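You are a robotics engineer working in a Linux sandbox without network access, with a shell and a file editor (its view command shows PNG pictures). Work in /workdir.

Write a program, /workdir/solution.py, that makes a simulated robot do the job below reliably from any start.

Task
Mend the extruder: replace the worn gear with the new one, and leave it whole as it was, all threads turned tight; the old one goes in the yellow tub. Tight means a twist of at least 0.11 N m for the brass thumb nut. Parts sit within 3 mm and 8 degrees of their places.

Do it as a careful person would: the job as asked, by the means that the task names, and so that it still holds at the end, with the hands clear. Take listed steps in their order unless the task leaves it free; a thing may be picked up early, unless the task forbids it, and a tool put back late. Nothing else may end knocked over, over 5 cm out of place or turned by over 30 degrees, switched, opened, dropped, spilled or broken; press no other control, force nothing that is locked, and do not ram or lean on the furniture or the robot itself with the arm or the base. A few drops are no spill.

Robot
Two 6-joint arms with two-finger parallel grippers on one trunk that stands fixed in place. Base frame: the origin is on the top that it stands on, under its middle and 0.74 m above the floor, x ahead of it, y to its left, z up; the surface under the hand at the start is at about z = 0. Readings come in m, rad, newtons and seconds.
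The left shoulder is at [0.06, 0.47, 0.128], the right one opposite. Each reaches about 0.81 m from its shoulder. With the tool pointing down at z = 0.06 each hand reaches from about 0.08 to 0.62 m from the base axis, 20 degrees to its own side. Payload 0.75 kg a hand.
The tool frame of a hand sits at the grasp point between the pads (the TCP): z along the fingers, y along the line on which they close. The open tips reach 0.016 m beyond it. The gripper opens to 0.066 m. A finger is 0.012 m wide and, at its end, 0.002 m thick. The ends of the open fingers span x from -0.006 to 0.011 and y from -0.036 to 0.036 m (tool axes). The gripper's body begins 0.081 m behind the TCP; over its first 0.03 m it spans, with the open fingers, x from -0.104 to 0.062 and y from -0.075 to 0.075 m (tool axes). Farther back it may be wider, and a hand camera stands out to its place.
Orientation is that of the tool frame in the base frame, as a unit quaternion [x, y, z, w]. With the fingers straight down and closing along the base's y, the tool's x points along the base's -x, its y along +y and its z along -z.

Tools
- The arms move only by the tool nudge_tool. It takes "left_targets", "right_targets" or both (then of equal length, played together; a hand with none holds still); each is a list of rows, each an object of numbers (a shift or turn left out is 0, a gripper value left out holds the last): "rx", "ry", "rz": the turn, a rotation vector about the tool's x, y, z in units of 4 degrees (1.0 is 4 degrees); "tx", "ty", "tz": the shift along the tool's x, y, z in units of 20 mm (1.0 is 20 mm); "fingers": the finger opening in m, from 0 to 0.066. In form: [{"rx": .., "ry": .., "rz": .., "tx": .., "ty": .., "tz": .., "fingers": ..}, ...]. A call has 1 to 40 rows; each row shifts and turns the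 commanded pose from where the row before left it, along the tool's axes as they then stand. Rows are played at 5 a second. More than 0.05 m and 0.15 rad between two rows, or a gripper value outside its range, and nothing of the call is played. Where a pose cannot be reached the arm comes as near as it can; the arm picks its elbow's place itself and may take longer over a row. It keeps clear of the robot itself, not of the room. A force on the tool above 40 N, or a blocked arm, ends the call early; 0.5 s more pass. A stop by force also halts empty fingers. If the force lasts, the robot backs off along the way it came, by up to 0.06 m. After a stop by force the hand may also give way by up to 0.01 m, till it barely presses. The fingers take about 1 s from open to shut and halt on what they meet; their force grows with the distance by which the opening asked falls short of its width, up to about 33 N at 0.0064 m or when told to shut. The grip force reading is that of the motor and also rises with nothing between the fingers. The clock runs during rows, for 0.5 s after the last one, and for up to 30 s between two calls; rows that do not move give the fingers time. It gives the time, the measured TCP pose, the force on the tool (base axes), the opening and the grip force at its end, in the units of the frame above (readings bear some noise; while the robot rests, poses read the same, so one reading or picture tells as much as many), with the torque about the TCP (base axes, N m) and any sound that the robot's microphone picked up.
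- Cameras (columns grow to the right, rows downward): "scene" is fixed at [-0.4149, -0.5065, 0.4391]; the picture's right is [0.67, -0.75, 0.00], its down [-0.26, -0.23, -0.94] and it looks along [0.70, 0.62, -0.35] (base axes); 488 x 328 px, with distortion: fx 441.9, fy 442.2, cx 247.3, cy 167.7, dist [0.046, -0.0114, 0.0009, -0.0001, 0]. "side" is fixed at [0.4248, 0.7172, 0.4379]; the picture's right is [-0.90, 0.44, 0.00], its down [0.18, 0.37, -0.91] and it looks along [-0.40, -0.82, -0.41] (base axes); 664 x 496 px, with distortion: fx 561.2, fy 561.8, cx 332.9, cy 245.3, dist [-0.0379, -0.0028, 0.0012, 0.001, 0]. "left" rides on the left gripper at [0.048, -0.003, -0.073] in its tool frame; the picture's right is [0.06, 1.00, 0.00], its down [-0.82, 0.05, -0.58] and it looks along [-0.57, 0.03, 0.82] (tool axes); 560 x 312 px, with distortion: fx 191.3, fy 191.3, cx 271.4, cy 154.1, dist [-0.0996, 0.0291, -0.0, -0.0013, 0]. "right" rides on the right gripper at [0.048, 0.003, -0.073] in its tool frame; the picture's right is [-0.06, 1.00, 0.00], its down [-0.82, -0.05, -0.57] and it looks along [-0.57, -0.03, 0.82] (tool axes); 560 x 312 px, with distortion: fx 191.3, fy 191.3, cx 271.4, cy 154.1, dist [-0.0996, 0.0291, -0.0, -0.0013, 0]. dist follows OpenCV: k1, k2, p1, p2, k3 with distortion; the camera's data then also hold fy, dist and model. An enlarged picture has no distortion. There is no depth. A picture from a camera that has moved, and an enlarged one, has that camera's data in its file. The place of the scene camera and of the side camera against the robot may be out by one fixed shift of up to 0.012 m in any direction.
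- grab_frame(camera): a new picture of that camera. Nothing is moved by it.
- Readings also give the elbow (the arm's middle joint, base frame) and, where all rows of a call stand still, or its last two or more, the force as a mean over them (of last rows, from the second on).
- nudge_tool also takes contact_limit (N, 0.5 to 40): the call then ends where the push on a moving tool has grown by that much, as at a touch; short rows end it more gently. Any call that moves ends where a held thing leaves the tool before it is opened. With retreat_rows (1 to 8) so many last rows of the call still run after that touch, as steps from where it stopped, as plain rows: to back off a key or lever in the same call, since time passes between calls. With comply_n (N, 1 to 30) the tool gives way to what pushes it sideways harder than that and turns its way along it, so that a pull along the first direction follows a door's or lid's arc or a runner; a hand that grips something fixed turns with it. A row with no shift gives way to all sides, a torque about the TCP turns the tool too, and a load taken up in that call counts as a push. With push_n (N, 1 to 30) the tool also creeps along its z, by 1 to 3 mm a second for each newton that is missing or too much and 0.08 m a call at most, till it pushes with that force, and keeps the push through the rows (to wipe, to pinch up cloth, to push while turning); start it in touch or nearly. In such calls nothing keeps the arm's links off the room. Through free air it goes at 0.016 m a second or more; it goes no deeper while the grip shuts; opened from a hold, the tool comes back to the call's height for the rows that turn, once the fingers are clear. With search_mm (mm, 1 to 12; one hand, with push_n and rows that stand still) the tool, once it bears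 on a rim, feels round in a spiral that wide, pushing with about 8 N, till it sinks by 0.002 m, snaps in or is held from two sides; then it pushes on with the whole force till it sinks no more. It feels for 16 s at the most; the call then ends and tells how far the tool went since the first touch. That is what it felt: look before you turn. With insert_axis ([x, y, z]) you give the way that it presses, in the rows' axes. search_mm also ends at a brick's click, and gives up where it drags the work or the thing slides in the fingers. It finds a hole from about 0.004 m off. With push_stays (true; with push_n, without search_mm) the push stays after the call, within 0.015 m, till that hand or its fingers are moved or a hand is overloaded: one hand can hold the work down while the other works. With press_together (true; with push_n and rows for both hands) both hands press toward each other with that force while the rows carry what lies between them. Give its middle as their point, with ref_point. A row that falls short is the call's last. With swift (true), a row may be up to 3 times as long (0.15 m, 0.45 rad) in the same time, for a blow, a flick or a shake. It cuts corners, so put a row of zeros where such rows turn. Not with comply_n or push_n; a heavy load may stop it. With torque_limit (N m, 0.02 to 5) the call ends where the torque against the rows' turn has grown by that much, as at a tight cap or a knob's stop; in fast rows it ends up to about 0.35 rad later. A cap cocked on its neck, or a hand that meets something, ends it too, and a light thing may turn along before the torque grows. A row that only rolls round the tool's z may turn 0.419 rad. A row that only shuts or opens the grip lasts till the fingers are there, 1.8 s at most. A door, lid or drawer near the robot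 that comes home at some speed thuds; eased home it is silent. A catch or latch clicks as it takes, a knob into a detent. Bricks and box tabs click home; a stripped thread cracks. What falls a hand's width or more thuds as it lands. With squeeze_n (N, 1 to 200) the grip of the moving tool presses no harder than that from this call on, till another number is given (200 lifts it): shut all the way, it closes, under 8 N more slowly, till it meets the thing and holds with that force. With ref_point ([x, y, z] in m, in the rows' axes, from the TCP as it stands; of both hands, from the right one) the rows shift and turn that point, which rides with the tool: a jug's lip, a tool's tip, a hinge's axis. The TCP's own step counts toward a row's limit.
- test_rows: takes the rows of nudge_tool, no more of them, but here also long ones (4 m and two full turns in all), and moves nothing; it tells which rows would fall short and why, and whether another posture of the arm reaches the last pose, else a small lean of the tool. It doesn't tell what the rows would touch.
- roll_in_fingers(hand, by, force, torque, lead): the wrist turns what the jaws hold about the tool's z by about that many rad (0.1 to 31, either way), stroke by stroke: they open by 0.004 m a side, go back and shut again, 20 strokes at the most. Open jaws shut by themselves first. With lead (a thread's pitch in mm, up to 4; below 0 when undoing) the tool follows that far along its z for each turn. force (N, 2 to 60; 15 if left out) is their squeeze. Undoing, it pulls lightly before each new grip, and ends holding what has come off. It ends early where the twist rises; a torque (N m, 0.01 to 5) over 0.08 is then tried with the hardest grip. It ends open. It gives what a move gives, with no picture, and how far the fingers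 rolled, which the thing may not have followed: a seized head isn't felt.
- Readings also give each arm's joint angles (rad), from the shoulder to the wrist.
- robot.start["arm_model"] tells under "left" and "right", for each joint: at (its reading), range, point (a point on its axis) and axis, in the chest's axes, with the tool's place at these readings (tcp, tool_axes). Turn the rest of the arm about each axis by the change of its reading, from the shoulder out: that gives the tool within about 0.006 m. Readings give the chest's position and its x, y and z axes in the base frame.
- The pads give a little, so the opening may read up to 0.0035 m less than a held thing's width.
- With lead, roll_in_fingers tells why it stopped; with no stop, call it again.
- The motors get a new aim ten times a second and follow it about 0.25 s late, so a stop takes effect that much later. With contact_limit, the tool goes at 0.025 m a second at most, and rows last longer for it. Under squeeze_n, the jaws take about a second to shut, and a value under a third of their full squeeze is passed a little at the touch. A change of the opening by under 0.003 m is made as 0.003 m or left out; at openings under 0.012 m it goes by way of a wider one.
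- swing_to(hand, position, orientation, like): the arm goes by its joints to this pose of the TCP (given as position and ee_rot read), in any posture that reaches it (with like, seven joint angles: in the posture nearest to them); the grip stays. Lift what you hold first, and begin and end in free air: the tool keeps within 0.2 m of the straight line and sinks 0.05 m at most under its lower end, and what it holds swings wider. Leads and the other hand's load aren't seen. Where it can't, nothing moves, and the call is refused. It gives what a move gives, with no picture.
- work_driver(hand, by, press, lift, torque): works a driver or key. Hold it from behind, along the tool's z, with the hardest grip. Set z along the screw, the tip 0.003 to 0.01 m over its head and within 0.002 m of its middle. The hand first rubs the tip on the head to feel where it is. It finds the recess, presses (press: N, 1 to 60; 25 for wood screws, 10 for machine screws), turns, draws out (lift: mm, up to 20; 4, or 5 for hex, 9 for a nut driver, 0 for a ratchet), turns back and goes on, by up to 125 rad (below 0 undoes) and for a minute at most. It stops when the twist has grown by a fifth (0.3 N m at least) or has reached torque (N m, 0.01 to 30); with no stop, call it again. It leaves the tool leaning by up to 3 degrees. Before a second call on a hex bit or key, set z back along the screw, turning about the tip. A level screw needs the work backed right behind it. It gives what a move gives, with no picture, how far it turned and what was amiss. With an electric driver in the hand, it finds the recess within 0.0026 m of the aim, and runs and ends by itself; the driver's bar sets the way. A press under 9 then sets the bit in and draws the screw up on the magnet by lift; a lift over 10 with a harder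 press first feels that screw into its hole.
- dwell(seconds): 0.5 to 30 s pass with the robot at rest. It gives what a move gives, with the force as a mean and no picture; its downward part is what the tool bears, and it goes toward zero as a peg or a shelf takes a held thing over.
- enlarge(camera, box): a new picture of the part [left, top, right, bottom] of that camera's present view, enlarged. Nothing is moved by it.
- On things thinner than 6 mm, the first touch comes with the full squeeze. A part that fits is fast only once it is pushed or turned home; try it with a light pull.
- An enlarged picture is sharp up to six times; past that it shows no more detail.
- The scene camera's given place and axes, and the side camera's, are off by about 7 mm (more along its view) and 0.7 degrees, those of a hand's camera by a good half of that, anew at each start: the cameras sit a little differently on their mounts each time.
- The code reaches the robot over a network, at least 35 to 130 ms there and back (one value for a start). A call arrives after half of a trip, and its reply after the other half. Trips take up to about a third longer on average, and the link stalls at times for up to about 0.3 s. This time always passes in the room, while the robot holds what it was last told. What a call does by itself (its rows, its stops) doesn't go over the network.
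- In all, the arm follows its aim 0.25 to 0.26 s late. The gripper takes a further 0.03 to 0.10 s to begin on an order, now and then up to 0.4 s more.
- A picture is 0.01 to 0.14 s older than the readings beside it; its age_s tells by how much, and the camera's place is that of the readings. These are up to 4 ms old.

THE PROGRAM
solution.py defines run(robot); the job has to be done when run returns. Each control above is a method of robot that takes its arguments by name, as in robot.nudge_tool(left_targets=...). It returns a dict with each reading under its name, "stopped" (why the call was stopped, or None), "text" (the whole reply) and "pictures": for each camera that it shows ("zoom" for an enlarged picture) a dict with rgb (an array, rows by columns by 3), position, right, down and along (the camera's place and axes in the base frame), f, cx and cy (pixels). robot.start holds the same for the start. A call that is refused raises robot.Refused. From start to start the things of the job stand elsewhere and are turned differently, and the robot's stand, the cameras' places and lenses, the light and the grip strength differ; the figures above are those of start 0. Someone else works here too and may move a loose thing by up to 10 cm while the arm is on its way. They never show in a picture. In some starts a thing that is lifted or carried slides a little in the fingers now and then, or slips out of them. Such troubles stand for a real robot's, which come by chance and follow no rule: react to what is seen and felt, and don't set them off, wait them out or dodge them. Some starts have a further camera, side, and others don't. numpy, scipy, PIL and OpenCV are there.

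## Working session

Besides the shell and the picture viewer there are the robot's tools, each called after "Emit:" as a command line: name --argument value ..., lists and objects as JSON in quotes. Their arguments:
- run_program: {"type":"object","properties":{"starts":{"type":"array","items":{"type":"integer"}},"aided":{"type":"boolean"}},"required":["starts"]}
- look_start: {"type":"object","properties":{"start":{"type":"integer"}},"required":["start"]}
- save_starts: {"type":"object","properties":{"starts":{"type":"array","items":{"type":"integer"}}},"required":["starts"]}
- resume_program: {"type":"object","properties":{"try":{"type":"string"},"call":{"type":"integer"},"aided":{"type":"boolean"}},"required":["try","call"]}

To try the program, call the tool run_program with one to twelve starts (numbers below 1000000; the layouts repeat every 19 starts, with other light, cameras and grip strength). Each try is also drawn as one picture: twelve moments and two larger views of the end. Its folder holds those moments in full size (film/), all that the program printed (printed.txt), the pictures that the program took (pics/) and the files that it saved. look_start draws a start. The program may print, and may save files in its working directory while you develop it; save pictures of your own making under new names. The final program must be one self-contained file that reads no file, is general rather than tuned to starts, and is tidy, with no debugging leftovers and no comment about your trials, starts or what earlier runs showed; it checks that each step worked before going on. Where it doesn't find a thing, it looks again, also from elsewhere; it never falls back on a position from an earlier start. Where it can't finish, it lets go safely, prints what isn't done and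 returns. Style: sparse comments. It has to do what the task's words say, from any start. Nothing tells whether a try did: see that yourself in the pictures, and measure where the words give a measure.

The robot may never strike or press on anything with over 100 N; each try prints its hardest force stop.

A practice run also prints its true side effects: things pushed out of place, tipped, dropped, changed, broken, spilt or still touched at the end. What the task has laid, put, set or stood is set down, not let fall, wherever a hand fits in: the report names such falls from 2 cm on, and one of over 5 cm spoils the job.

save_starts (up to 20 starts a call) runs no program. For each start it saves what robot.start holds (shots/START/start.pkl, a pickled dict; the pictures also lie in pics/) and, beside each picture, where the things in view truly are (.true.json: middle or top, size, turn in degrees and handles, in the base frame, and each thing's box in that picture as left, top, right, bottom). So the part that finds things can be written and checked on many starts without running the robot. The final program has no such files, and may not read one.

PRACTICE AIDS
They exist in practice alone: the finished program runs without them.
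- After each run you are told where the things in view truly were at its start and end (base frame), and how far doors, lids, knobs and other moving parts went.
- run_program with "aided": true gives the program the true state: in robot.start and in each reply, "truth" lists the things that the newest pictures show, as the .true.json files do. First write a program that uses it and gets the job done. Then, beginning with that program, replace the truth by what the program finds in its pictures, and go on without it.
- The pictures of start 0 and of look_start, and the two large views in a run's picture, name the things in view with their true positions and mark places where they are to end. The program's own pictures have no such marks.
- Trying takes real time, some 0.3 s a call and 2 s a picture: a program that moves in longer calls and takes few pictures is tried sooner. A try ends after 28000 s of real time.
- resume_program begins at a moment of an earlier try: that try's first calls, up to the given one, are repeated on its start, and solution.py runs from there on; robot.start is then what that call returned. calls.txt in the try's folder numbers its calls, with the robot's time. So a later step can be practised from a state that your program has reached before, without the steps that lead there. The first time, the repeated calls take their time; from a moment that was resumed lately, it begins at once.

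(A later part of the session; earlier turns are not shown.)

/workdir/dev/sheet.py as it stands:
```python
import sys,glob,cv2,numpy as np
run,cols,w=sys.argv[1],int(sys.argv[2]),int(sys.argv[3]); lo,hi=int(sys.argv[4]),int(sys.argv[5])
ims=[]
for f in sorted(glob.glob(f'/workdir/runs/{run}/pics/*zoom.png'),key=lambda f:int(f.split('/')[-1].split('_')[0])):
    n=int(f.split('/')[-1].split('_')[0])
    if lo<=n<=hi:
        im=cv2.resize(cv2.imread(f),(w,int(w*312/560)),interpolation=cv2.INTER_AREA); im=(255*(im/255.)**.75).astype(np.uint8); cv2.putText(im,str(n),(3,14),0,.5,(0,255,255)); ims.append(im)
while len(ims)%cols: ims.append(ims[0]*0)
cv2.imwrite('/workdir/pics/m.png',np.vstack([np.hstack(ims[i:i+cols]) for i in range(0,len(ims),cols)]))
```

View /workdir/pics/m170.png

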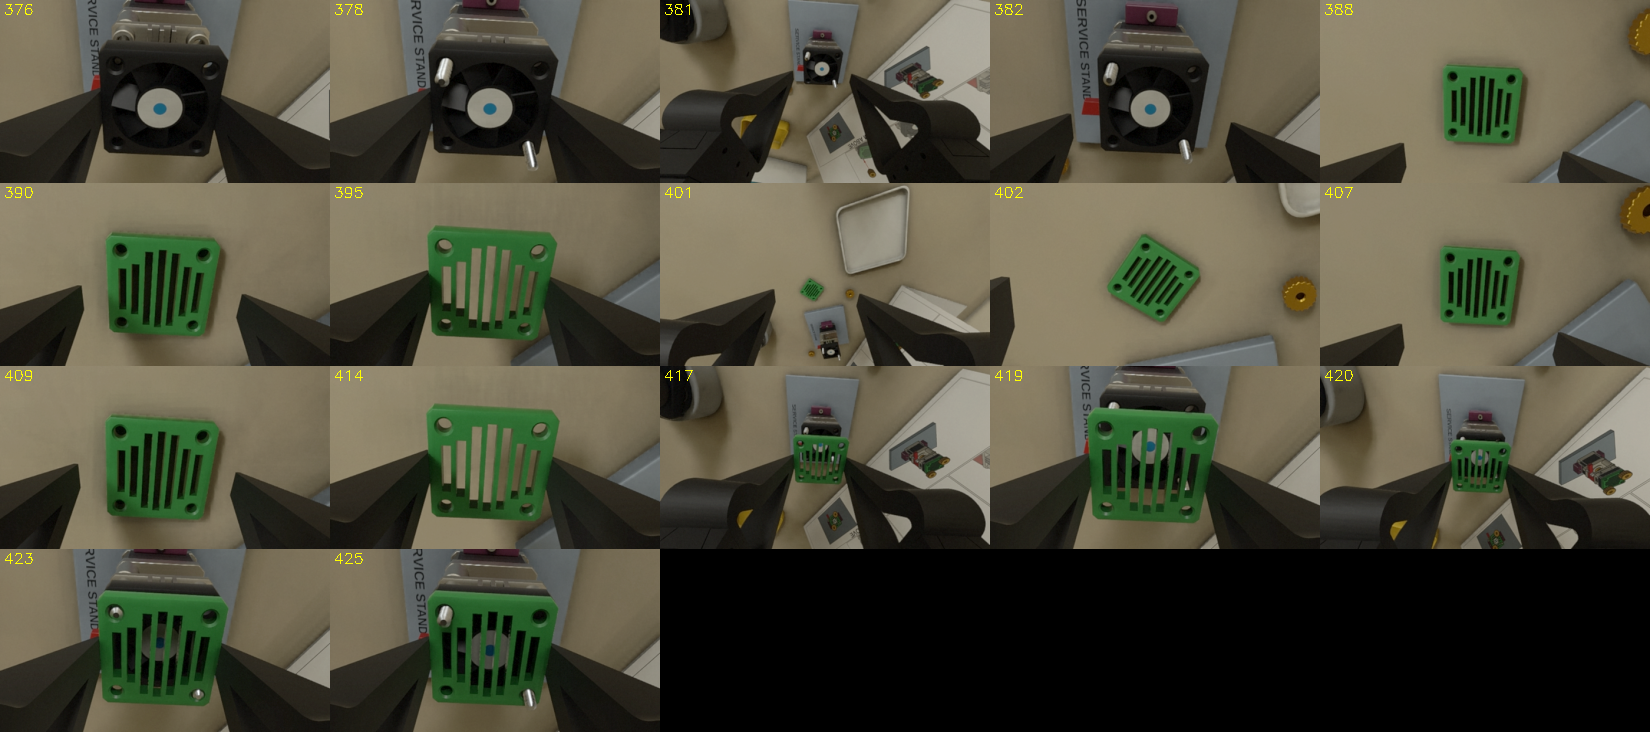

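View /workdir/pics/m175.png

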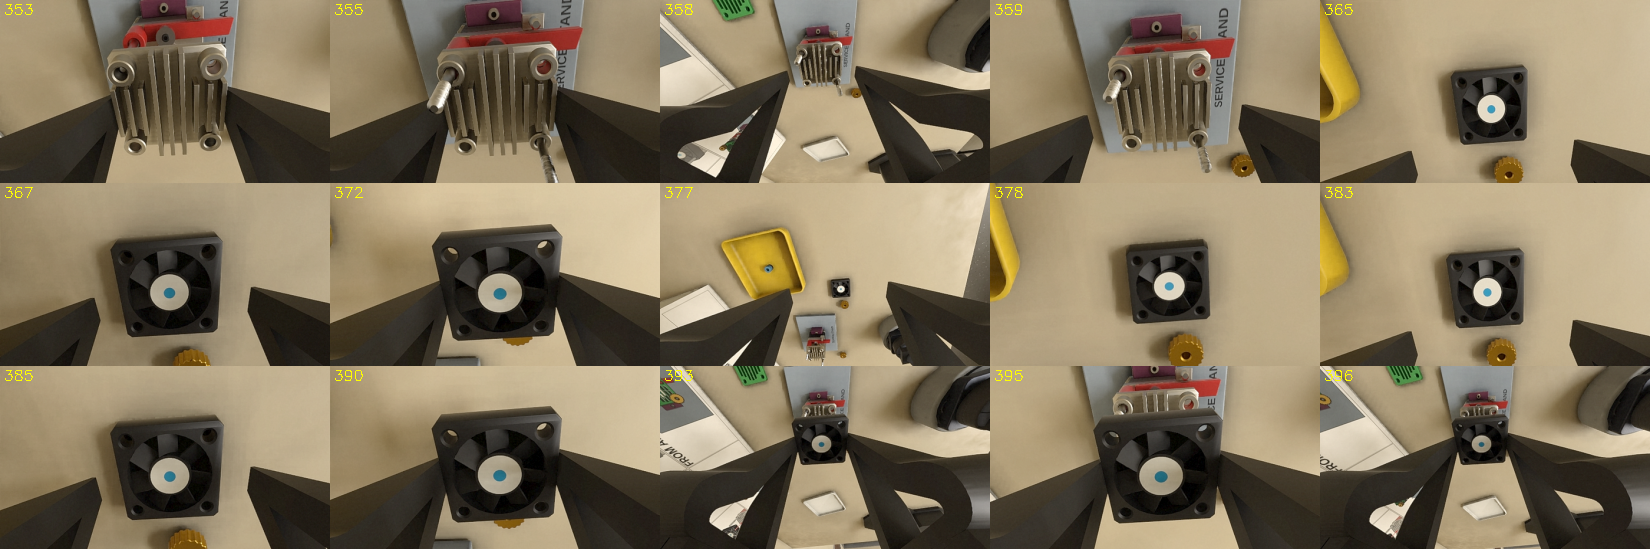

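View /workdir/pics/m176.png

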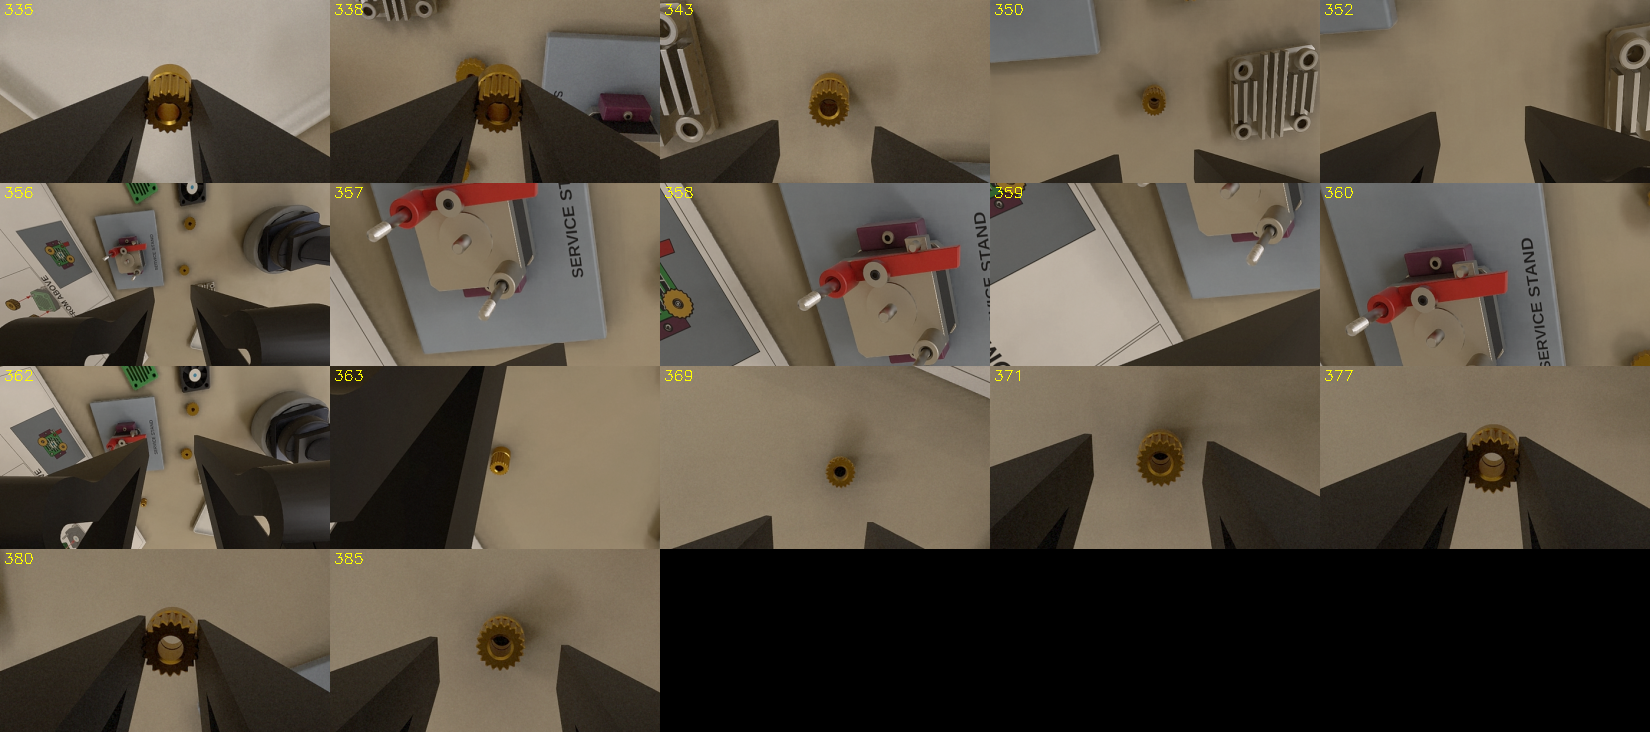

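```bash
cd /workdir && python3 dev/sheet.py 060_start172 5 330 275 320 && cp pics/m.png pics/m172.png && python3 dev/sheet.py 060_start181 5 330 350 395 && cp pics/m.png pics/m181.png && cat solution.py
```

```text
"""Replaces the extruder's worn gear. Lengths are in mm, poses are 4 x 4 matrices."""
from contextlib import suppress
from functools import partial

import cv2
import numpy as np
from scipy.spatial.transform import Rotation

ACROSS, UP = np.eye(3)[1:]


class Trouble(Exception):
    """A step could not be done."""


class Lost(Trouble):
    """A part was sought in vain."""


# ---------------------------------------------------------------- geometry

def pose(rot=np.eye(3), at=(0, 0, 0)):
    t = np.eye(4)
    t[:3, :3], t[:3, 3] = rot, at
    return t


def shift(x=0.0, y=0.0, z=0.0):
    return pose(at=(x, y, z))


def turn(degrees, axis=UP):
    return pose(Rotation.from_rotvec(np.radians(degrees) * np.asarray(axis, float)).as_matrix())


def inv(t):
    return pose(t[:3, :3].T, -t[:3, :3].T @ t[:3, 3])


def apply(t, points):
    return np.asarray(points, float) @ t[:3, :3].T + t[:3, 3]


def from_vec(v):
    return pose(cv2.Rodrigues(np.array(v[3:], float))[0], v[:3])


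def to_vec(t):
    return np.r_[t[:3, 3], Rotation.from_matrix(t[:3, :3]).as_rotvec()]


def unit(v):
    v = np.asarray(v, float)
    return v / (np.linalg.norm(v, axis=-1, keepdims=True) + 1e-12)


def wrap(degrees, period=360.0):
    return (degrees + period / 2) % period - period / 2


def yaw_of(t):
    return np.degrees(np.arctan2(-t[0, 1], t[1, 1]))


def tilt_of(t):
    return np.degrees(np.arccos(np.clip(t[2, 2], -1, 1)))


def upright(t):
    return shift(*t[:3, 3]) @ turn(yaw_of(t))


def nearest_turn(t, yaw, period):
    """Of the poses that look alike, one every period, the one nearest to that yaw."""
    off = yaw - yaw_of(t)
    return t @ turn(off - wrap(off, period) if period else off)


def apart(a, b):
    return np.linalg.norm(a[:2, 3] - b[:2, 3])


def gaps_to(boxes, points, steep=1.0):
    """How far the points are from the boxes (pose, low corner, high corner); heights count `steep` times."""
    gaps = np.inf
    for t, low, high in boxes:
        p = apply(inv(t), points)
        gaps = np.minimum(gaps, (np.maximum(low - p, p - high) * (1, 1, steep)).max(-1))
    return gaps


FLIP = turn(180, ACROSS)


def downward(at, yaw):
    """The tool pointing down, its camera looking towards the heading yaw."""
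    return shift(*at) @ turn(yaw) @ FLIP


# ---------------------------------------------------------------- edge fitting

# Colour weights under which the inner side of an edge is the brighter one.
GREEN, BLUE, RED, BRASS = (-1, 1, 0), (-1.5, 0, 1.5), (1.2, -1.2, 0), (0.55, 0, -1)
GOLD, SLATE = (0.13, 0.9, -1.4), (-1.35, 0, 1.7)
DARK, LIGHT, EITHER = (-0.25, -0.25, -0.25), (0.25, 0.25, 0.25), (0, 0, 0)
NEAR, FAR, GRAZING = 1, -1, 2


class View:
    """One picture and its lens."""

    def __init__(self, picture):
        self.rgb = picture["rgb"]
        self.smooth = cv2.GaussianBlur(self.rgb.astype(np.float32), (0, 0), 0.7)
        self.f = picture["f"]
        self.centre = np.array([picture["cx"], picture["cy"]])
        self.dist = picture.get("dist")
        axes = np.array([picture["right"], picture["down"], picture["along"]]).T
        self.pose = pose(Rotation.from_matrix(axes).as_matrix(), 1000 * np.array(picture["position"]))

    def project(self, points):
        x = points[..., :2] / np.maximum(points[..., 2:], 1e-3)
        if self.dist is not None:
            k1, k2, p1, p2 = self.dist[:4]
            a, b = x[..., :1], x[..., 1:]
            r2 = np.minimum(a * a + b * b, 4)
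            x = x * (1 + k1 * r2 + k2 * r2 * r2) + np.concatenate(
                [2 * p1 * a * b + p2 * (r2 + 2 * a * a), p1 * (r2 + 2 * b * b) + 2 * p2 * a * b], -1)
        return np.clip(x * self.f + self.centre, -2e4, 2e4)

    def inside(self, pixels, margin=3):
        size = np.array(self.rgb.shape[1::-1])
        return ((pixels >= margin) & (pixels < size - 1 - margin)).all(-1)

    def sample(self, pixels):
        m = pixels.astype(np.float32)
        return cv2.remap(self.smooth, m[..., 0], m[..., 1], cv2.INTER_LINEAR, borderMode=cv2.BORDER_REPLICATE)


def edge(points, outward, tangents, colour, facing=0):
    """Rows of point, tangent, outward direction, colour weights and facing.

    With a facing, a point counts only while its outward side is turned that way to the camera."""
    n = len(points)
    return np.c_[points, np.broadcast_to(tangents, (n, 3)), np.broadcast_to(outward, (n, 3)),
                 np.broadcast_to(colour, (n, 3)), np.full(n, facing)]


def line(a, b, outward, colour, count, facing=0):
    a, b = np.array(a, float), np.array(b, float)
    return edge(a + np.outer((np.arange(count) + 0.5) / count, b - a), outward, unit(b - a), colour, facing)


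def rectangle(centre, half, colour, counts, cut=0.0, facing=0):
    (w, h), sides = half, []
    for s in (1, -1):
        sides.append(line((cut - w, s * h, 0), (w - cut, s * h, 0), (0, s, 0), colour, counts[0], facing))
        sides.append(line((s * w, cut - h, 0), (s * w, h - cut, 0), (s, 0, 0), colour, counts[1], facing))
    return moved(np.vstack(sides), shift(*centre))


def ring(centre, radius, colour, count, facing=0):
    a = (np.arange(count) + 0.5) * 2 * np.pi / count
    out = np.c_[np.cos(a), np.sin(a), 0 * a]
    return edge(np.array(centre) + radius * out, out, np.cross(UP, out), colour, facing)


def block(centre, half, bottom, colour, counts, cut):
    """The outline of a block: its top edges, and its bottom edges where a side shows."""
    return np.vstack([rectangle(centre, half, colour, counts, cut, FAR),
                      rectangle((*centre[:2], bottom), half, colour, counts, cut, NEAR)])


def pillar(centre, radius, heights, colour):
    """The two sides of an upright cylinder's outline."""
    edges = np.vstack([ring((*centre, z), radius, colour, 16, GRAZING) for z in heights])
    edges[:, 3:6] = UP
    return edges


def negative(colour):
    return tuple(-c for c in colour)


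def moved(edges, t):
    out = edges.copy()
    out[:, :3] = apply(t, edges[:, :3])
    out[:, 3:6], out[:, 6:9] = edges[:, 3:6] @ t[:3, :3].T, edges[:, 6:9] @ t[:3, :3].T
    return out


def behind(points, eye, boxes):
    """Which points the boxes hide from the eye."""
    hidden = np.zeros(len(points), bool)
    for t, low, high in boxes:
        p = apply(inv(t), points)
        d = apply(inv(t), eye) - p
        d[np.abs(d) < 1e-9] = 1e-9
        a, b = (np.array(low) - p) / d, (np.array(high) - p) / d
        near, far = np.minimum(a, b).max(1), np.maximum(a, b).min(1)
        hidden |= (far > np.maximum(near, 0.003)) & (near < 1)
    return hidden


def faces(edges, towards):
    turned = (unit(towards[..., :2]) * edges[:, 6:8]).sum(-1)
    return np.where(edges[:, 12] == GRAZING, np.abs(turned) < 0.195, edges[:, 12] * turned >= 0)


def visible(view, t, edges, boxes=(), mask=None):
    points, eye = edges[:, :3], inv(t)[:3, 3]
    seen = apply(t, points)
    pixels = view.project(seen)
    ok = view.inside(pixels) & (seen[:, 2] > 5) & faces(edges, eye - points) & ~behind(points, eye, boxes)
    if mask is not None:
        u, v = pixels[ok].round().astype(int).T
        ok[ok] = mask[v, u] == 0
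    return ok


def contrast(inner, outer, weights):
    step = inner - outer
    return np.where(weights.any(-1), (step * weights).sum(-1), 0.25 * np.abs(step).sum(-1))


def find_edges(view, t, edges, reach):
    """Searches across each edge point; gives the normals, the places found and their weights."""
    points = edges[:, :3]
    pixels = view.project(apply(t, points))
    along = unit(view.project(apply(t, points + 0.1 * edges[:, 3:6])) - pixels)
    normal = along[:, ::-1] * (-1, 1)
    outward = view.project(apply(t, points + 0.1 * edges[:, 6:9])) - pixels
    normal *= np.where((normal * outward).sum(1) < 0, -1, 1)[:, None]
    steps = np.arange(-reach - 2, reach + 2.01, 0.5)
    across = pixels[:, None] + steps[None, :, None] * normal[:, None]
    colours = sum(view.sample(across + a * along[:, None]) for a in (-1.5, 0, 1.5)) / 3
    colours /= colours.max(2).mean(1)[:, None, None] + 20
    drop, steps = contrast(colours[:, :-4], colours[:, 4:], edges[:, None, 9:12]), steps[2:-2]
    peaks = np.where((drop[:, 1:-1] >= drop[:, :-2]) & (drop[:, 1:-1] >= drop[:, 2:]), drop[:, 1:-1], 0)
    i = 1 + (peaks * np.exp(-0.5 * (steps[1:-1] / reach) ** 2)).argmax(1)
    rows = np.arange(len(i))
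    a, b, c = drop[rows, i - 1], drop[rows, i], drop[rows, i + 1]
    offset = steps[i] + 0.5 * np.clip(0.5 * (a - c) / np.minimum(a - 2 * b + c, -1e-6), -1, 1)
    strength = peaks[rows, i - 1]
    return normal, pixels + normal * offset[:, None], np.clip(strength / 0.12, 0, 1) * (strength > 0.03)


def pixel_jacobian(view, t, points, normal):
    base = view.project(apply(t, points))
    slope = np.stack([((view.project(apply(t, points + 0.01 * e)) - base) * normal).sum(1) / 0.01
                      for e in np.eye(3)], 1)
    return base, np.c_[slope, np.cross(points, slope)]


class Fit:
    """Fits a model's pose in the camera to (view, edges, mask) sets that share that camera.

    The prior gives the spread of the guess, in mm and degrees about the model's origin;
    rough is how far a knurled outline departs from the model's."""

    def __init__(self, sets, guess, reaches, prior, boxes=(), rough=0.0, start=None):
        t = guess if start is None else start
        slack = rough * sets[0][0].f / guess[2, 3]
        stiffness = np.diag(1 / np.r_[prior[:3], np.radians(prior[3:])] ** 2)
        self.pose, self.share, self.count = guess, 0.0, 0
        for reach in reaches:
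            found = []
            for view, edges, mask in sets:
                edges = edges[visible(view, t, edges, boxes, mask)]
                if len(edges):
                    found.append((view, edges, *find_edges(view, t, edges, reach + round(slack))))
            if not found:
                return
            for step in range(4):
                scale = max(0.7, reach / 2 * 0.7 ** step) + 2 * slack
                matrix = stiffness * scale ** 2
                vector = -matrix @ to_vec(inv(guess) @ t)
                good = []
                for view, edges, normal, target, weight in found:
                    pixels, jacobian = pixel_jacobian(view, t, edges[:, :3], normal)
                    miss = ((target - pixels) * normal).sum(1)
                    w = weight / (1 + (miss / scale) ** 2) ** 2
                    matrix += jacobian.T @ (jacobian * w[:, None])
                    vector += jacobian.T @ (w * miss)
                    good.append((weight > 0) & (np.abs(miss) < 1.5 + slack))
                t = t @ from_vec(np.linalg.solve(matrix, vector))
        good = np.concatenate(good)
        self.pose, self.share, self.count = t, good.mean(), good.sum()


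def grid_of(*axes):
    return np.stack(np.meshgrid(*axes, indexing="ij"), -1).reshape(-1, len(axes))


def spread(half, step):
    return np.arange(-half, half + step / 2, step)


def edge_scores(view, t, edges, shifts, gap, mask):
    """How well the edges lie on the picture under each of the shifts (model axes), from 0 to 1."""
    scores = []
    for some in np.array_split(shifts, len(shifts) // 2000 + 1):
        points = edges[None, :, :3] + some[:, None]
        inner = view.project(apply(t, points - gap * edges[:, 6:9]))
        outer = view.project(apply(t, points + gap * edges[:, 6:9]))
        a, b = view.sample(inner), view.sample(outer)
        score = np.clip(4 * contrast(a, b, edges[:, 9:12]) / ((a.max(2) + b.max(2)) / 2 + 20), -0.4, 1)
        due = faces(edges, inv(t)[:3, 3] - points)
        seen = due & view.inside(inner) & view.inside(outer)
        if mask is not None:
            middle = ((inner + outer) / 2).astype(np.float32)
            seen &= cv2.remap(mask, middle[..., 0], middle[..., 1], cv2.INTER_NEAREST) == 0
        scores.append((score * seen).sum(1) / np.maximum(due.sum(1), 1))
    return np.concatenate(scores)


def search(view, guess, edges, radius, step, yaws, count=1):
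    """The likeliest poses within the radius of the guess, as (score, pose), the best first."""
    edges = edges[::len(edges) // 160 + 1]
    spacing = max(25, np.abs(edges[:, :2]).max())
    shifts = grid_of(spread(radius, step), spread(radius, step), [0])
    t = inv(view.pose) @ guess
    scores = np.array([edge_scores(view, t, moved(edges, turn(yaw)), shifts, 0.75 * step, view.mask) for yaw in yaws])
    best, found = scores.max(0), []
    for _ in range(count):
        i = best.argmax()
        found.append((best[i], guess @ shift(*shifts[i]) @ turn(yaws[scores[:, i].argmax()])))
        best[np.linalg.norm(shifts - shifts[i], axis=1) < spacing] = -1
    return found


def fit_near(view, model, guess, doubt, hiding=()):
    """The share of the model's edges that the picture shows, and the pose near the guess that gives it.

    The doubt is that of the guess: across, up, tilt and yaw. Hiding lists boxes in the room that stand before it."""
    across, up, tilt, yaw = doubt
    boxes = model.boxes + [(inv(guess) @ t, low, high) for t, low, high in hiding]
    outline = model.outline[~behind(model.outline[:, :3], (inv(guess) @ view.pose)[:3, 3], boxes)]
    if len(outline) < 10:
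        return 0.0, guess
    step = np.clip(across / 8, 0.75, model.step)
    yaws = spread(min(yaw, model.period / 2), 4) if model.period and yaw >= 4 else [0]
    t = inv(view.pose) @ search(view, guess, outline, across, step, yaws)[0][1]
    prior = (across, across, up, tilt, tilt, yaw if model.period else 0.01)
    reach = np.clip((step + 0.3 * up + 0.01 * tilt * model.height) * view.f / t[2, 3], 5, 16)
    fit = Fit([(view, model.outline, view.mask)], t, np.round(np.geomspace(reach, 4, 4)), prior, boxes, model.rough)
    # A shadow's edge can mislead the outline, so the guess itself is refined too.
    fit = max((Fit([(view, model.edges, view.mask)], t, (4, 3, 3), prior, boxes, model.rough, start)
               for start in (fit.pose, inv(view.pose) @ guess)), key=lambda fit: fit.count)
    return fit.share * (fit.count > model.least), view.pose @ fit.pose


def match(view, model, guess, doubt, hiding=(), heights=(0,)):
    """The model's pose in the picture, or None; the guess is tried at each of the heights above it."""
    fits = [fit_near(view, model, shift(z=z) @ guess, doubt, hiding) for z in heights]
    share, seen = fits[np.argmax([share - 0.012 * abs(z) for (share, _), z in zip(fits, heights)])]
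    return seen if share > 0.65 else None


def is_plain(view, model, t):
    """Whether the middle of the model's top is all of one tone in the picture."""
    points = apply(inv(view.pose) @ t, grid_of(spread(12, 1), spread(12, 1), [model.height]))
    tones = view.sample(view.project(points)[None]).sum(-1)
    return np.ptp(np.percentile(tones, (5, 95))) < 0.3 * np.median(view.smooth.sum(-1))


# ---------------------------------------------------------------- shapes

def finger_edges(width):
    edges = []
    for s in (1, -1):
        y = s * width / 2
        edges += [line((7.25, y, 16.1), (-0.75, y - 0.14 * s, 15.9), (0, -s, 0), DARK, 6),
< truncated lines 374-1141 >
...se(self, arm):
        part, at = arm.load, upright(arm.tool @ arm.held)
        arm.fingers(part.opening)
        arm.load, part.place = None, at

    def check_load(self, arm):
        """Looks how the part sits in the fingers, where it may have slid."""
        model, guess = arm.load.model, arm.tool @ arm.held
        view = arm.look(apply(guess, model.corners(8)))
        seen = match(view, model, guess, HELD_PLATE if model.period else HELD_ROUND, heights=spread(7.5, 2.5))
        if seen is not None:
            arm.held = inv(arm.tool) @ seen

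    def take_off(self, arm, part):
        """Takes a plate or the gear off the stand."""
        grasp = part.grasp(self.facing(arm, self.stand) + part.aside - yaw_of(self.stand))
        tool = lambda above: self.stand @ part.home @ shift(z=above) @ grasp
        arm.fingers(part.opening)
        for _ in range(3):
            self.go_to_stand(arm, lambda: tool(TRAVEL - part.home[2, 3] - part.grip))
            arm.move(tool(16), step=10)
            if not self.see_stand(arm):
                continue
            arm.settle(tool(13), 1.2)
            arm.descend(tool(0))
            if self.grip(arm, part, self.stand @ part.home):
                self.mounted.remove(part)
                arm.move(shift(z=(STUD_TOP if part.model.period else SHAFT_TOP) + 6 - part.home[2, 3]) @ arm.tool,
                         step=3, free=False)
                return
        raise Trouble(f"the {part.name} can't be gripped")

    def lower(self, arm, at):
        """Brings the held part to rest at that pose and lets it go."""
        rest = at @ inv(arm.held)
        arm.move(shift(z=12) @ rest, step=12)
        arm.move(shift(z=-3) @ rest, step=3, free=False)
        self.release(arm)

    def set_down(self, arm, spot):
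        """Sets the held part down; the spot's x is the hand's heading."""
        part = arm.load
        self.travel(arm, shift(z=TRAVEL - part.grip - spot[2, 3]) @ spot @ part.grasp(0, arm.lean))
        self.check_load(arm)
        self.lower(arm, nearest_turn(spot, yaw_of(arm.tool @ arm.held), 0))
        arm.move(shift(z=30) @ arm.tool, step=8)
        self.see_loose(arm, part, NEARBY)

    def pick_up(self, arm, part, grasp):
        """Takes a part that lies loose."""
        self.use(arm)
        arm.fingers(part.opening)
        tool = lambda above: part.place @ shift(z=above) @ grasp
        top = part.model.height
        part.lost, part.failed = True, part.failed + [tool(0)]
        self.travel(arm, tool(top + 6) @ shift(z=-STANDOFF))
        if self.see_loose(arm, part, ROUGH):
            arm.move(tool(top + 6), step=10)
            if self.see_loose(arm, part, NEARBY):
                arm.settle(tool(top + 2), 1.2)
                arm.descend(tool(0))
                if self.grip(arm, part, part.place):
                    part.lost, part.failed = False, []
                    arm.move(shift(z=30) @ arm.tool, step=8)
                    return self.check_load(arm)
        raise Trouble(f"the {part.name} can't be picked up")

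    def turn_over(self, arm):
        """Tips the held plate onto its edge, takes a new grip, and tips it on to its other face."""
        part, half, middle = arm.load, arm.load.model.half, arm.load.model.height / 2
        spot = self.spot_for(part, [arm], (TIPPING, TIPPING - 90))
        self.bad_spots.append(spot)
        self.set_down(arm, spot)
        part.place = nearest_turn(part.place, yaw_of(spot), 90)
        self.pick_up(arm, part, part.grasp(0, TIPPING))
        flat, part.lost = part.place, True
        standing = flat @ shift(z=half) @ turn(-90, ACROSS) @ shift(z=-middle)
        self.lower(arm, standing)
        anew = flat @ shift(z=half - 9) @ part.grasp(0, TIPPING)
        arm.move(shift(z=5) @ anew, step=10)
        arm.settle(anew, 1.5)
        if self.grip(arm, part, standing):
            arm.move(shift(z=20) @ arm.tool, step=8)
            self.lower(arm, flat @ shift(z=2 * middle + 4) @ FLIP)
            self.bad_spots.pop()

    def turn_on_stand(self, arm, part):
        """How the held part is to be turned: a plate as it was, or else half round; a round one to suit the hand."""
        tool = self.stand @ part.home @ inv(arm.held)
        if not part.model.period:
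            return turn(self.facing(arm, self.stand) + part.aside - yaw_of(tool @ FLIP))
        aside = abs(wrap(yaw_of(tool @ FLIP) - arm.heading_to(self.stand[:3, 3])))
        return turn(0 if aside < 90 or aside < 140 and self.gets_at(arm, tool) else 180)

    def put_on(self, arm, part):
        """Lowers the held part over the studs or the shaft and lets it go."""
        tip = SHAFT_TOP if part.model is NEW else STUD_TOP
        rest, turned = part.home[2, 3], self.turn_on_stand(arm, part)

        def tool(height):
            return self.stand @ shift(*part.home[:2, 3] + offset, height) @ turned @ inv(arm.held)

        def sinks(height, below):
            arm.move(tool(height), step=3, free=False)
            if part.model.period:
                self.check_load(arm)
            at = (inv(self.stand) @ arm.tool @ arm.held)[:3, 3]
            return at[2] < below and np.linalg.norm(at[:2] - part.home[:2, 3]) < 3

        for attempt, offset in enumerate(2 * DITHER):
            self.go_to_stand(arm, lambda: tool(TRAVEL - part.grip))
            arm.move(tool(tip + 8), step=10)
            self.check_load(arm)
            if not self.see_stand(arm, CLOSE) or not arm.settle(tool(tip + 3), 0.7, 1.5):
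                continue
            if part.model is NUT:
                seated = any(sinks(tip - depth, tip - 2.8 + 0.12 * attempt) for depth in (5.5, 6))
            else:
                seated = any(sinks(tip - depth, tip - 3.5) for depth in (5.5, 8)) and sinks(rest - 2, rest + 2.5)
            if seated:
                return self.leave_at_home(arm, part)
            # Slowly, so that the part doesn't take the stand along.
            arm.move(shift(z=tip + 4 - (arm.tool @ arm.held)[2, 3]) @ arm.tool, step=2, free=False)
        raise Trouble(f"the {part.name} doesn't go on")

    def leave_at_home(self, arm, part):
        self.release(arm)
        arm.move(shift(z=20) @ arm.tool, step=8)
        if not self.is_home(arm, part):
            part.lost = True
            raise Trouble(f"the {part.name} isn't in its place")

    def is_home(self, arm, part):
        """Whether the part is seen in its place on the stand, where it is then counted."""
        others = [other for other in self.mounted if other is not part]
        self.mounted = others + [part]
        self.see_stand(arm)
        home = self.stand @ part.home
        seen = self.sight(arm, part.model, home, NEARBY)
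        if seen is None or apart(seen, home) > 3 or abs(seen[2, 3] - home[2, 3]) > 5:
            self.mounted = others
            return False
        return True

    # ---- nuts

    def wind(self, arm, nut, start):
        """Rolls the open hand to the start of a stroke and grips the nut."""
        arm.send(arm.rest_rows() + [{"fingers": nut.opening / 1000}] + arm.roll_rows(start - arm.roll))
        arm.load = None
        for _ in range(4):
            if not self.see_stand(arm):
                self.above_nut(arm, nut)
                arm.send(arm.rest_rows() + arm.roll_rows(start - arm.roll))
                continue
            target = nut.tool_at(self.stand @ nut.home, yaw_of(arm.tool @ FLIP), (SEAT - nut.home[2, 3]) / 4)
            if arm.tool[2, 3] > target[2, 3] + 15:
                arm.move(shift(z=10) @ target, step=8)
                continue
            arm.settle(target @ shift(0.5), 0.85)
            if self.grip(arm, nut, self.stand @ nut.home):
                return
        raise Trouble("the thumb nut can't be gripped")

    def above_nut(self, arm, nut):
        arm.fingers(nut.opening)
        self.go_to_stand(arm, lambda: nut.tool_at(self.stand @ nut.home, self.facing(arm, self.stand), 28))

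    def unscrew(self, arm, nut):
        """Turns the nut until it can be lifted off."""
        self.above_nut(arm, nut)
        for _ in range(11):
            self.wind(arm, nut, STROKE / 2)
            arm.send(arm.roll_rows(-STROKE))
            nut.set_out(nut.out + STROKE)
            if nut.out > THREAD:
                before = arm.tool[2, 3]
                arm.move(shift(z=3) @ arm.tool, step=2, free=False)
                if arm.tool[2, 3] > before + 1.5:
                    self.mounted.remove(nut)
                    nut.set_out(THREAD)
                    arm.move(shift(z=12) @ arm.tool, step=4)
                    return
        raise Trouble("a thumb nut doesn't come off")

    def screw_on(self, arm, nut):
        """Turns the nut down until the twist stays well above that of its free run."""
        self.above_nut(arm, nut)
        for _ in range(12):
            self.wind(arm, nut, -STROKE / 2)
            arm.move(shift(z=-2) @ arm.tool, step=2, free=False)
            end, twists = nut.out - STROKE, [0.0]
            while nut.out > end:
                step = min(5 if twists[-1] > 0.05 else max(nut.out - 300, 12), nut.out - end)
                arm.send(arm.roll_rows(step))
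                nut.set_out(nut.out - step)
                twists.append(-arm.twist - np.median(nut.idle) if len(nut.idle) >= 4 else 0.0)
                if twists[-1] < 0.05:
                    nut.idle.append(-arm.twist)
                if any(len(twists) > n and min(np.mean(twists[-n:]), twists[-1] + 0.03) > level for n, level in TIGHT):
                    nut.set_out(0.0)
                    return self.leave_at_home(arm, nut)
        raise Trouble("a thumb nut doesn't turn tight")

    # ---- the steps

    def nearest(self, t):
        return min(self.arms, key=lambda arm: arm.distance_to(t[:3, 3]))

    def recover(self, arm, part):
        """Finds a part that isn't where it should be: on the stand, then in ever wider circles."""
        last, part.model = part.place, part.faces[0]
        arm.fingers(part.opening)
        self.rise(arm)
        if apart(last, self.stand) < 45:
            for aside, back in ((part.aside, 0), (part.aside, 25), (-40, 0)):
                heading = self.facing(arm, self.stand) + aside
                self.travel(arm, self.over(self.stand @ part.home, heading, back, TRAVEL + 15))
                if self.is_home(arm, part) or self.examine(arm, part, self.stand @ shift(z=part.home[2, 3] + 6), 18):
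                    return
        for radius in (130, 320):
            for hand in sorted(self.arms, key=lambda hand: hand is not arm):
                self.use(hand)
                solids, tall = self.solids(part), self.table.tall()
                for t in self.candidates(hand, part.faces[-1], shift(*last[:2, 3], 5), radius):
                    free = gaps_to(solids, t[:3, 3] + 10 * UP * (apart(t, self.stand) < 85)) > -2
                    if free and self.table.gaps(tall, t[:3, 3]) > -10 and self.examine(hand, part, t, 9):
                        return
        raise Lost(f"the {part.name} is nowhere to be seen")

    def locate(self, part):
        if part.lost:
            self.recover(self.active, part)
            part.lost = False

    def let_go(self, arm):
        if arm.load in self.mounted:
            self.release(arm)
        elif arm.load:
            self.set_down(arm, self.spot_for(arm.load, [arm]))

    def persist(self, step, part):
        """Does the step, and begins it anew after a slip or a failure."""
        for tries_left in range(7, -1, -1):
            try:
                self.let_go(self.active)
                self.locate(part)
                return step(part)
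            except Trouble as trouble:
                if isinstance(trouble, Lost) or not tries_left:
                    raise

    def fetch(self, part, arm):
        """Gets the part squarely into that hand, if need be by way of the other and the table."""
        for _ in range(6):
            if part in self.mounted:
                first = arm if arm.works_at(self.stand) else self.nearest(self.stand)
                (self.unscrew if part.model is NUT else self.take_off)(first, part)
            else:
                first, grasp = self.grasp_for(part, arm)
                self.pick_up(first, part, grasp)
            if part.model is not part.faces[0]:
                self.turn_over(first)
                self.locate(part)
            elif first is not arm or first.lean:
                self.set_down(first, self.spot_for(part, [first] if first.lean else [first, arm]))
            else:
                return
        raise Trouble(f"the {part.name} is out of reach")

    def lay_aside(self, part):
        arm = self.nearest(self.stand)
        self.fetch(part, arm)
        self.let_go(arm)

    def see_tub(self, arm):
        self.travel(arm, self.over(self.tub, arm.heading_to(self.tub[:3, 3]), 90, TRAVEL))
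        seen = self.sight(arm, TUB, self.tub, ROUGH)
        self.tub = upright(self.find(arm, TUB, self.tub, 120) if seen is None else seen)

    def discard(self, part):
        arm = self.nearest(self.tub)
        for _ in range(4):
            if part not in self.mounted and np.abs((inv(self.tub) @ part.place)[:2, 3]).max() < 55:
                return
            self.fetch(part, arm)
            self.see_tub(arm)
            self.set_down(arm, shift(*self.tub[:2, 3], 4) @ turn(arm.heading_to(self.tub[:3, 3])))
            self.see_tub(arm)
        raise Trouble(f"the {part.name} doesn't stay in the tub")

    def mount(self, part):
        arm = self.nearest(self.stand)
        if part not in self.mounted:
            if not arm.works_at(part.place) and self.nearest(part.place).works_at(self.stand):
                arm = self.nearest(part.place)
            self.fetch(part, arm)
            self.put_on(arm, part)
        if part.model is NUT:
            self.screw_on(arm, part)

    def steps(self):
        """What is to be done, in words and as a call."""
        plan = [("take off the {}", self.lay_aside, part) for part in self.nuts + self.plates[::-1]]
        plan += [("put the {} in the tub", self.discard, self.worn)]
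        plan += [("fit the {}", self.mount, part) for part in [self.new] + self.plates + self.nuts[::-1]]
        return [("look round", self.survey)] + [(words.format(part.name), partial(self.persist, step, part))
                                                for words, step, part in plan]

    def withdraw(self):
        """Sets down what is still held and takes the hands away."""
        self.let_go(self.active)
        for arm in self.arms:
            self.park(arm)


def run(robot):
    job = Job(robot)
    steps = job.steps()
    try:
        while steps:
            steps[0][1]()
            del steps[0]
    except Exception as trouble:
        print(f"Stopped: {trouble}. Not done: {'; '.join(words for words, _ in steps)}.")
    try:
        job.withdraw()
    except Exception as trouble:
        print(f"The hand isn't clear: {trouble}.")
```

View /workdir/pics/m172.png

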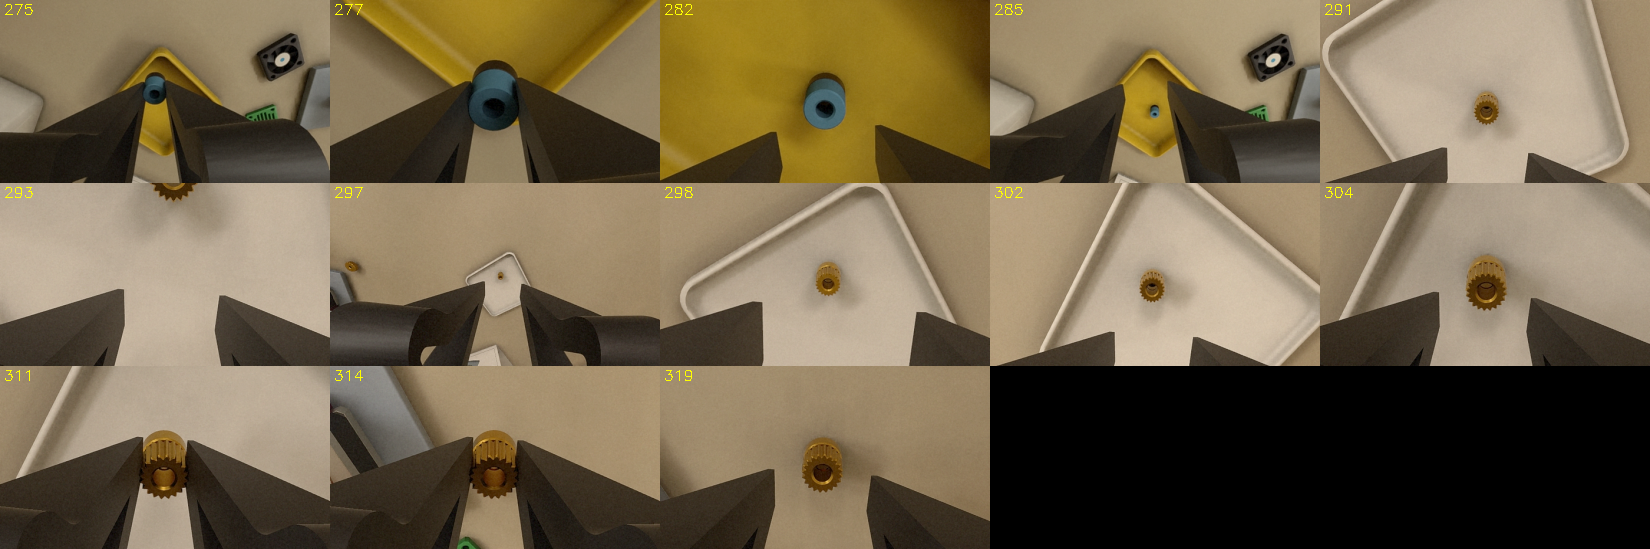

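View /workdir/pics/m181.png

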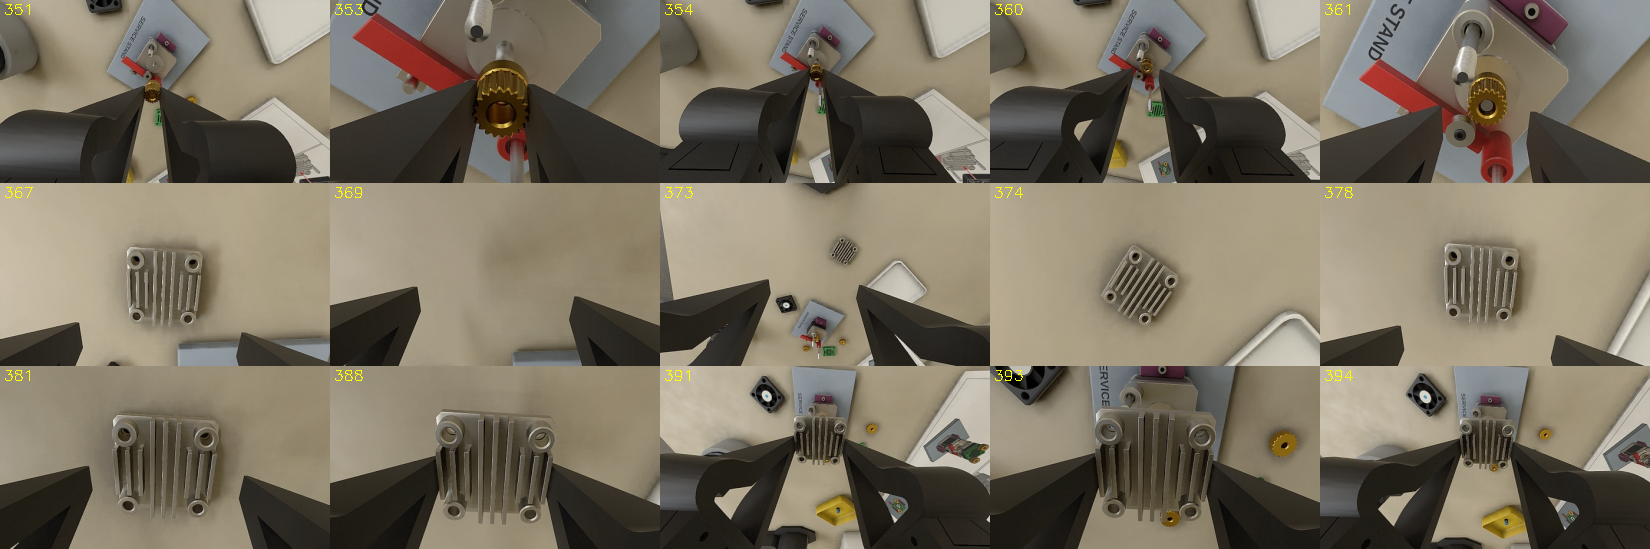

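View /workdir/runs/060_start178/film.png

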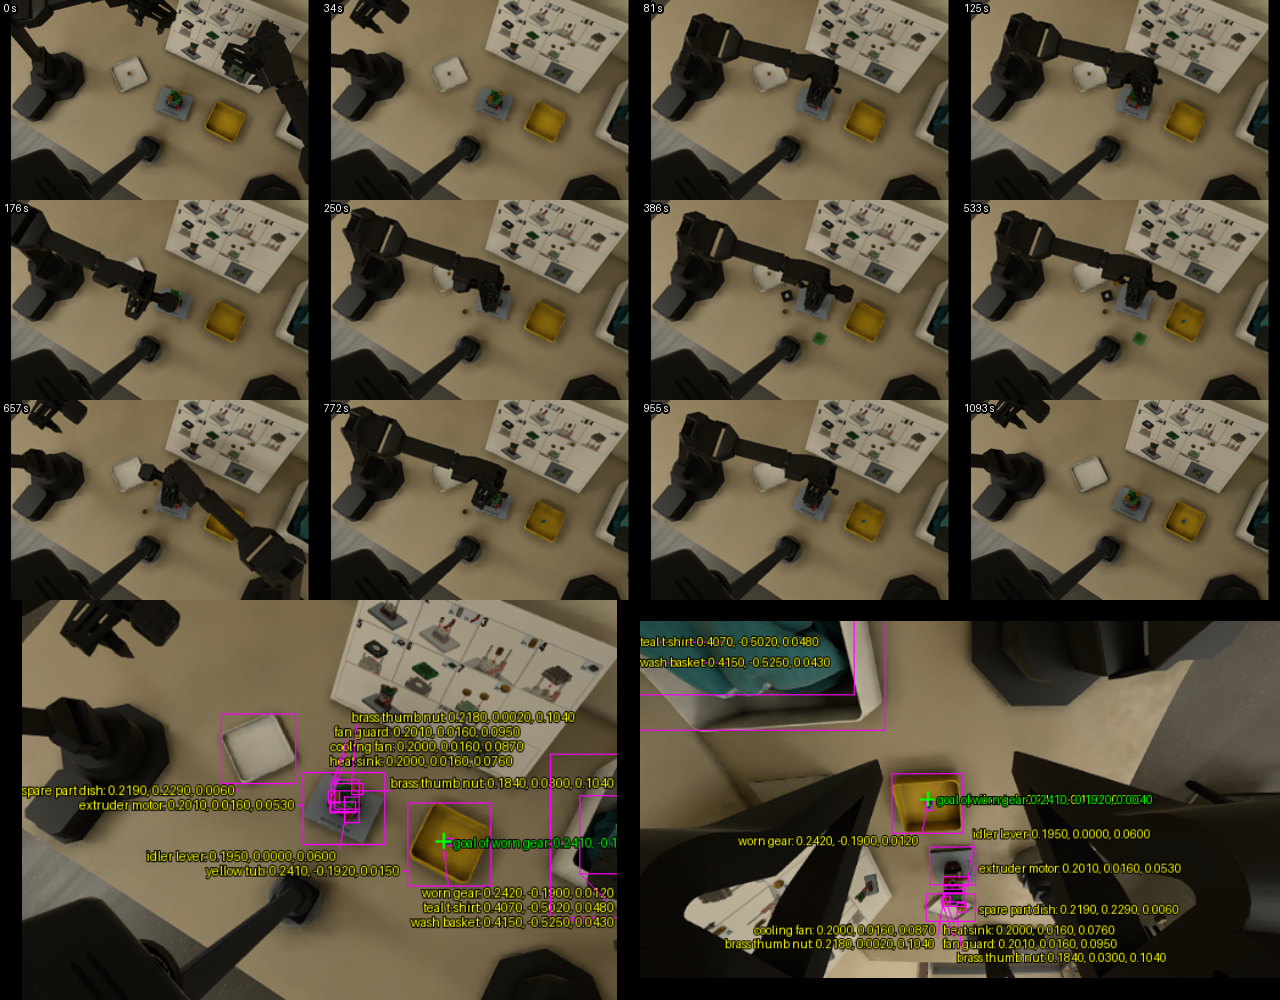

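```bash
cd /workdir && ls -t dev | head -60; ls runs | tail -30; tail -3 runs/060_start178/calls.txt; grep -l -i "tight" dev/*.py | head -20
```

```text
st_track.py
clean_060.py
y4.py
y3.py
y2.py
cm.py
y1.py
lv2.py
lv.py
ev.py
clean_045.py
sv2.py
st5.py
st4.pkl
st4.py
st3.py
st2.py
st1.pkl
st1.py
sv.py
clean_039.py
tb7.py
tb6.py
diag2.py
clean_035.py
tb5.py
tb4.py
tb3.py
tb2.py
w1.py
diag1.py
sheet.py
clean_030.py
tg.py
cap.py
rec.py
tb.py
te2.py
te.py
drop2.py
ed.py
fallback_026.py
drop1.py
tm.py
s1.py
h1.py
h2.py
rematch.py
x8.py
show.py
x7.py
util.py
layouts.pkl
bundle_all.py
x6.py
o2.py
o1.py
x5.py
x4.py
xb.py
046_start168
046_start169
047_start148
047_start149
047_start160
047_start162
048_start162
049_start160
050_start160
051_start162
052_start160
053_start162
054_start160
055_start162
056_start160
057_start162
058_start160
059_start162
060_start170
060_start171
060_start172
060_start173
060_start174
060_start175
060_start176
060_start177
060_start178
060_start179
060_start180
060_start181
773 1087.8 s nudge_tool
774 1091.9 s nudge_tool
775 1092.8 s nudge_tool
dev/clean_030.py
dev/clean_035.py
dev/clean_039.py
dev/clean_045.py
dev/clean_060.py
dev/fallback_026.py
```

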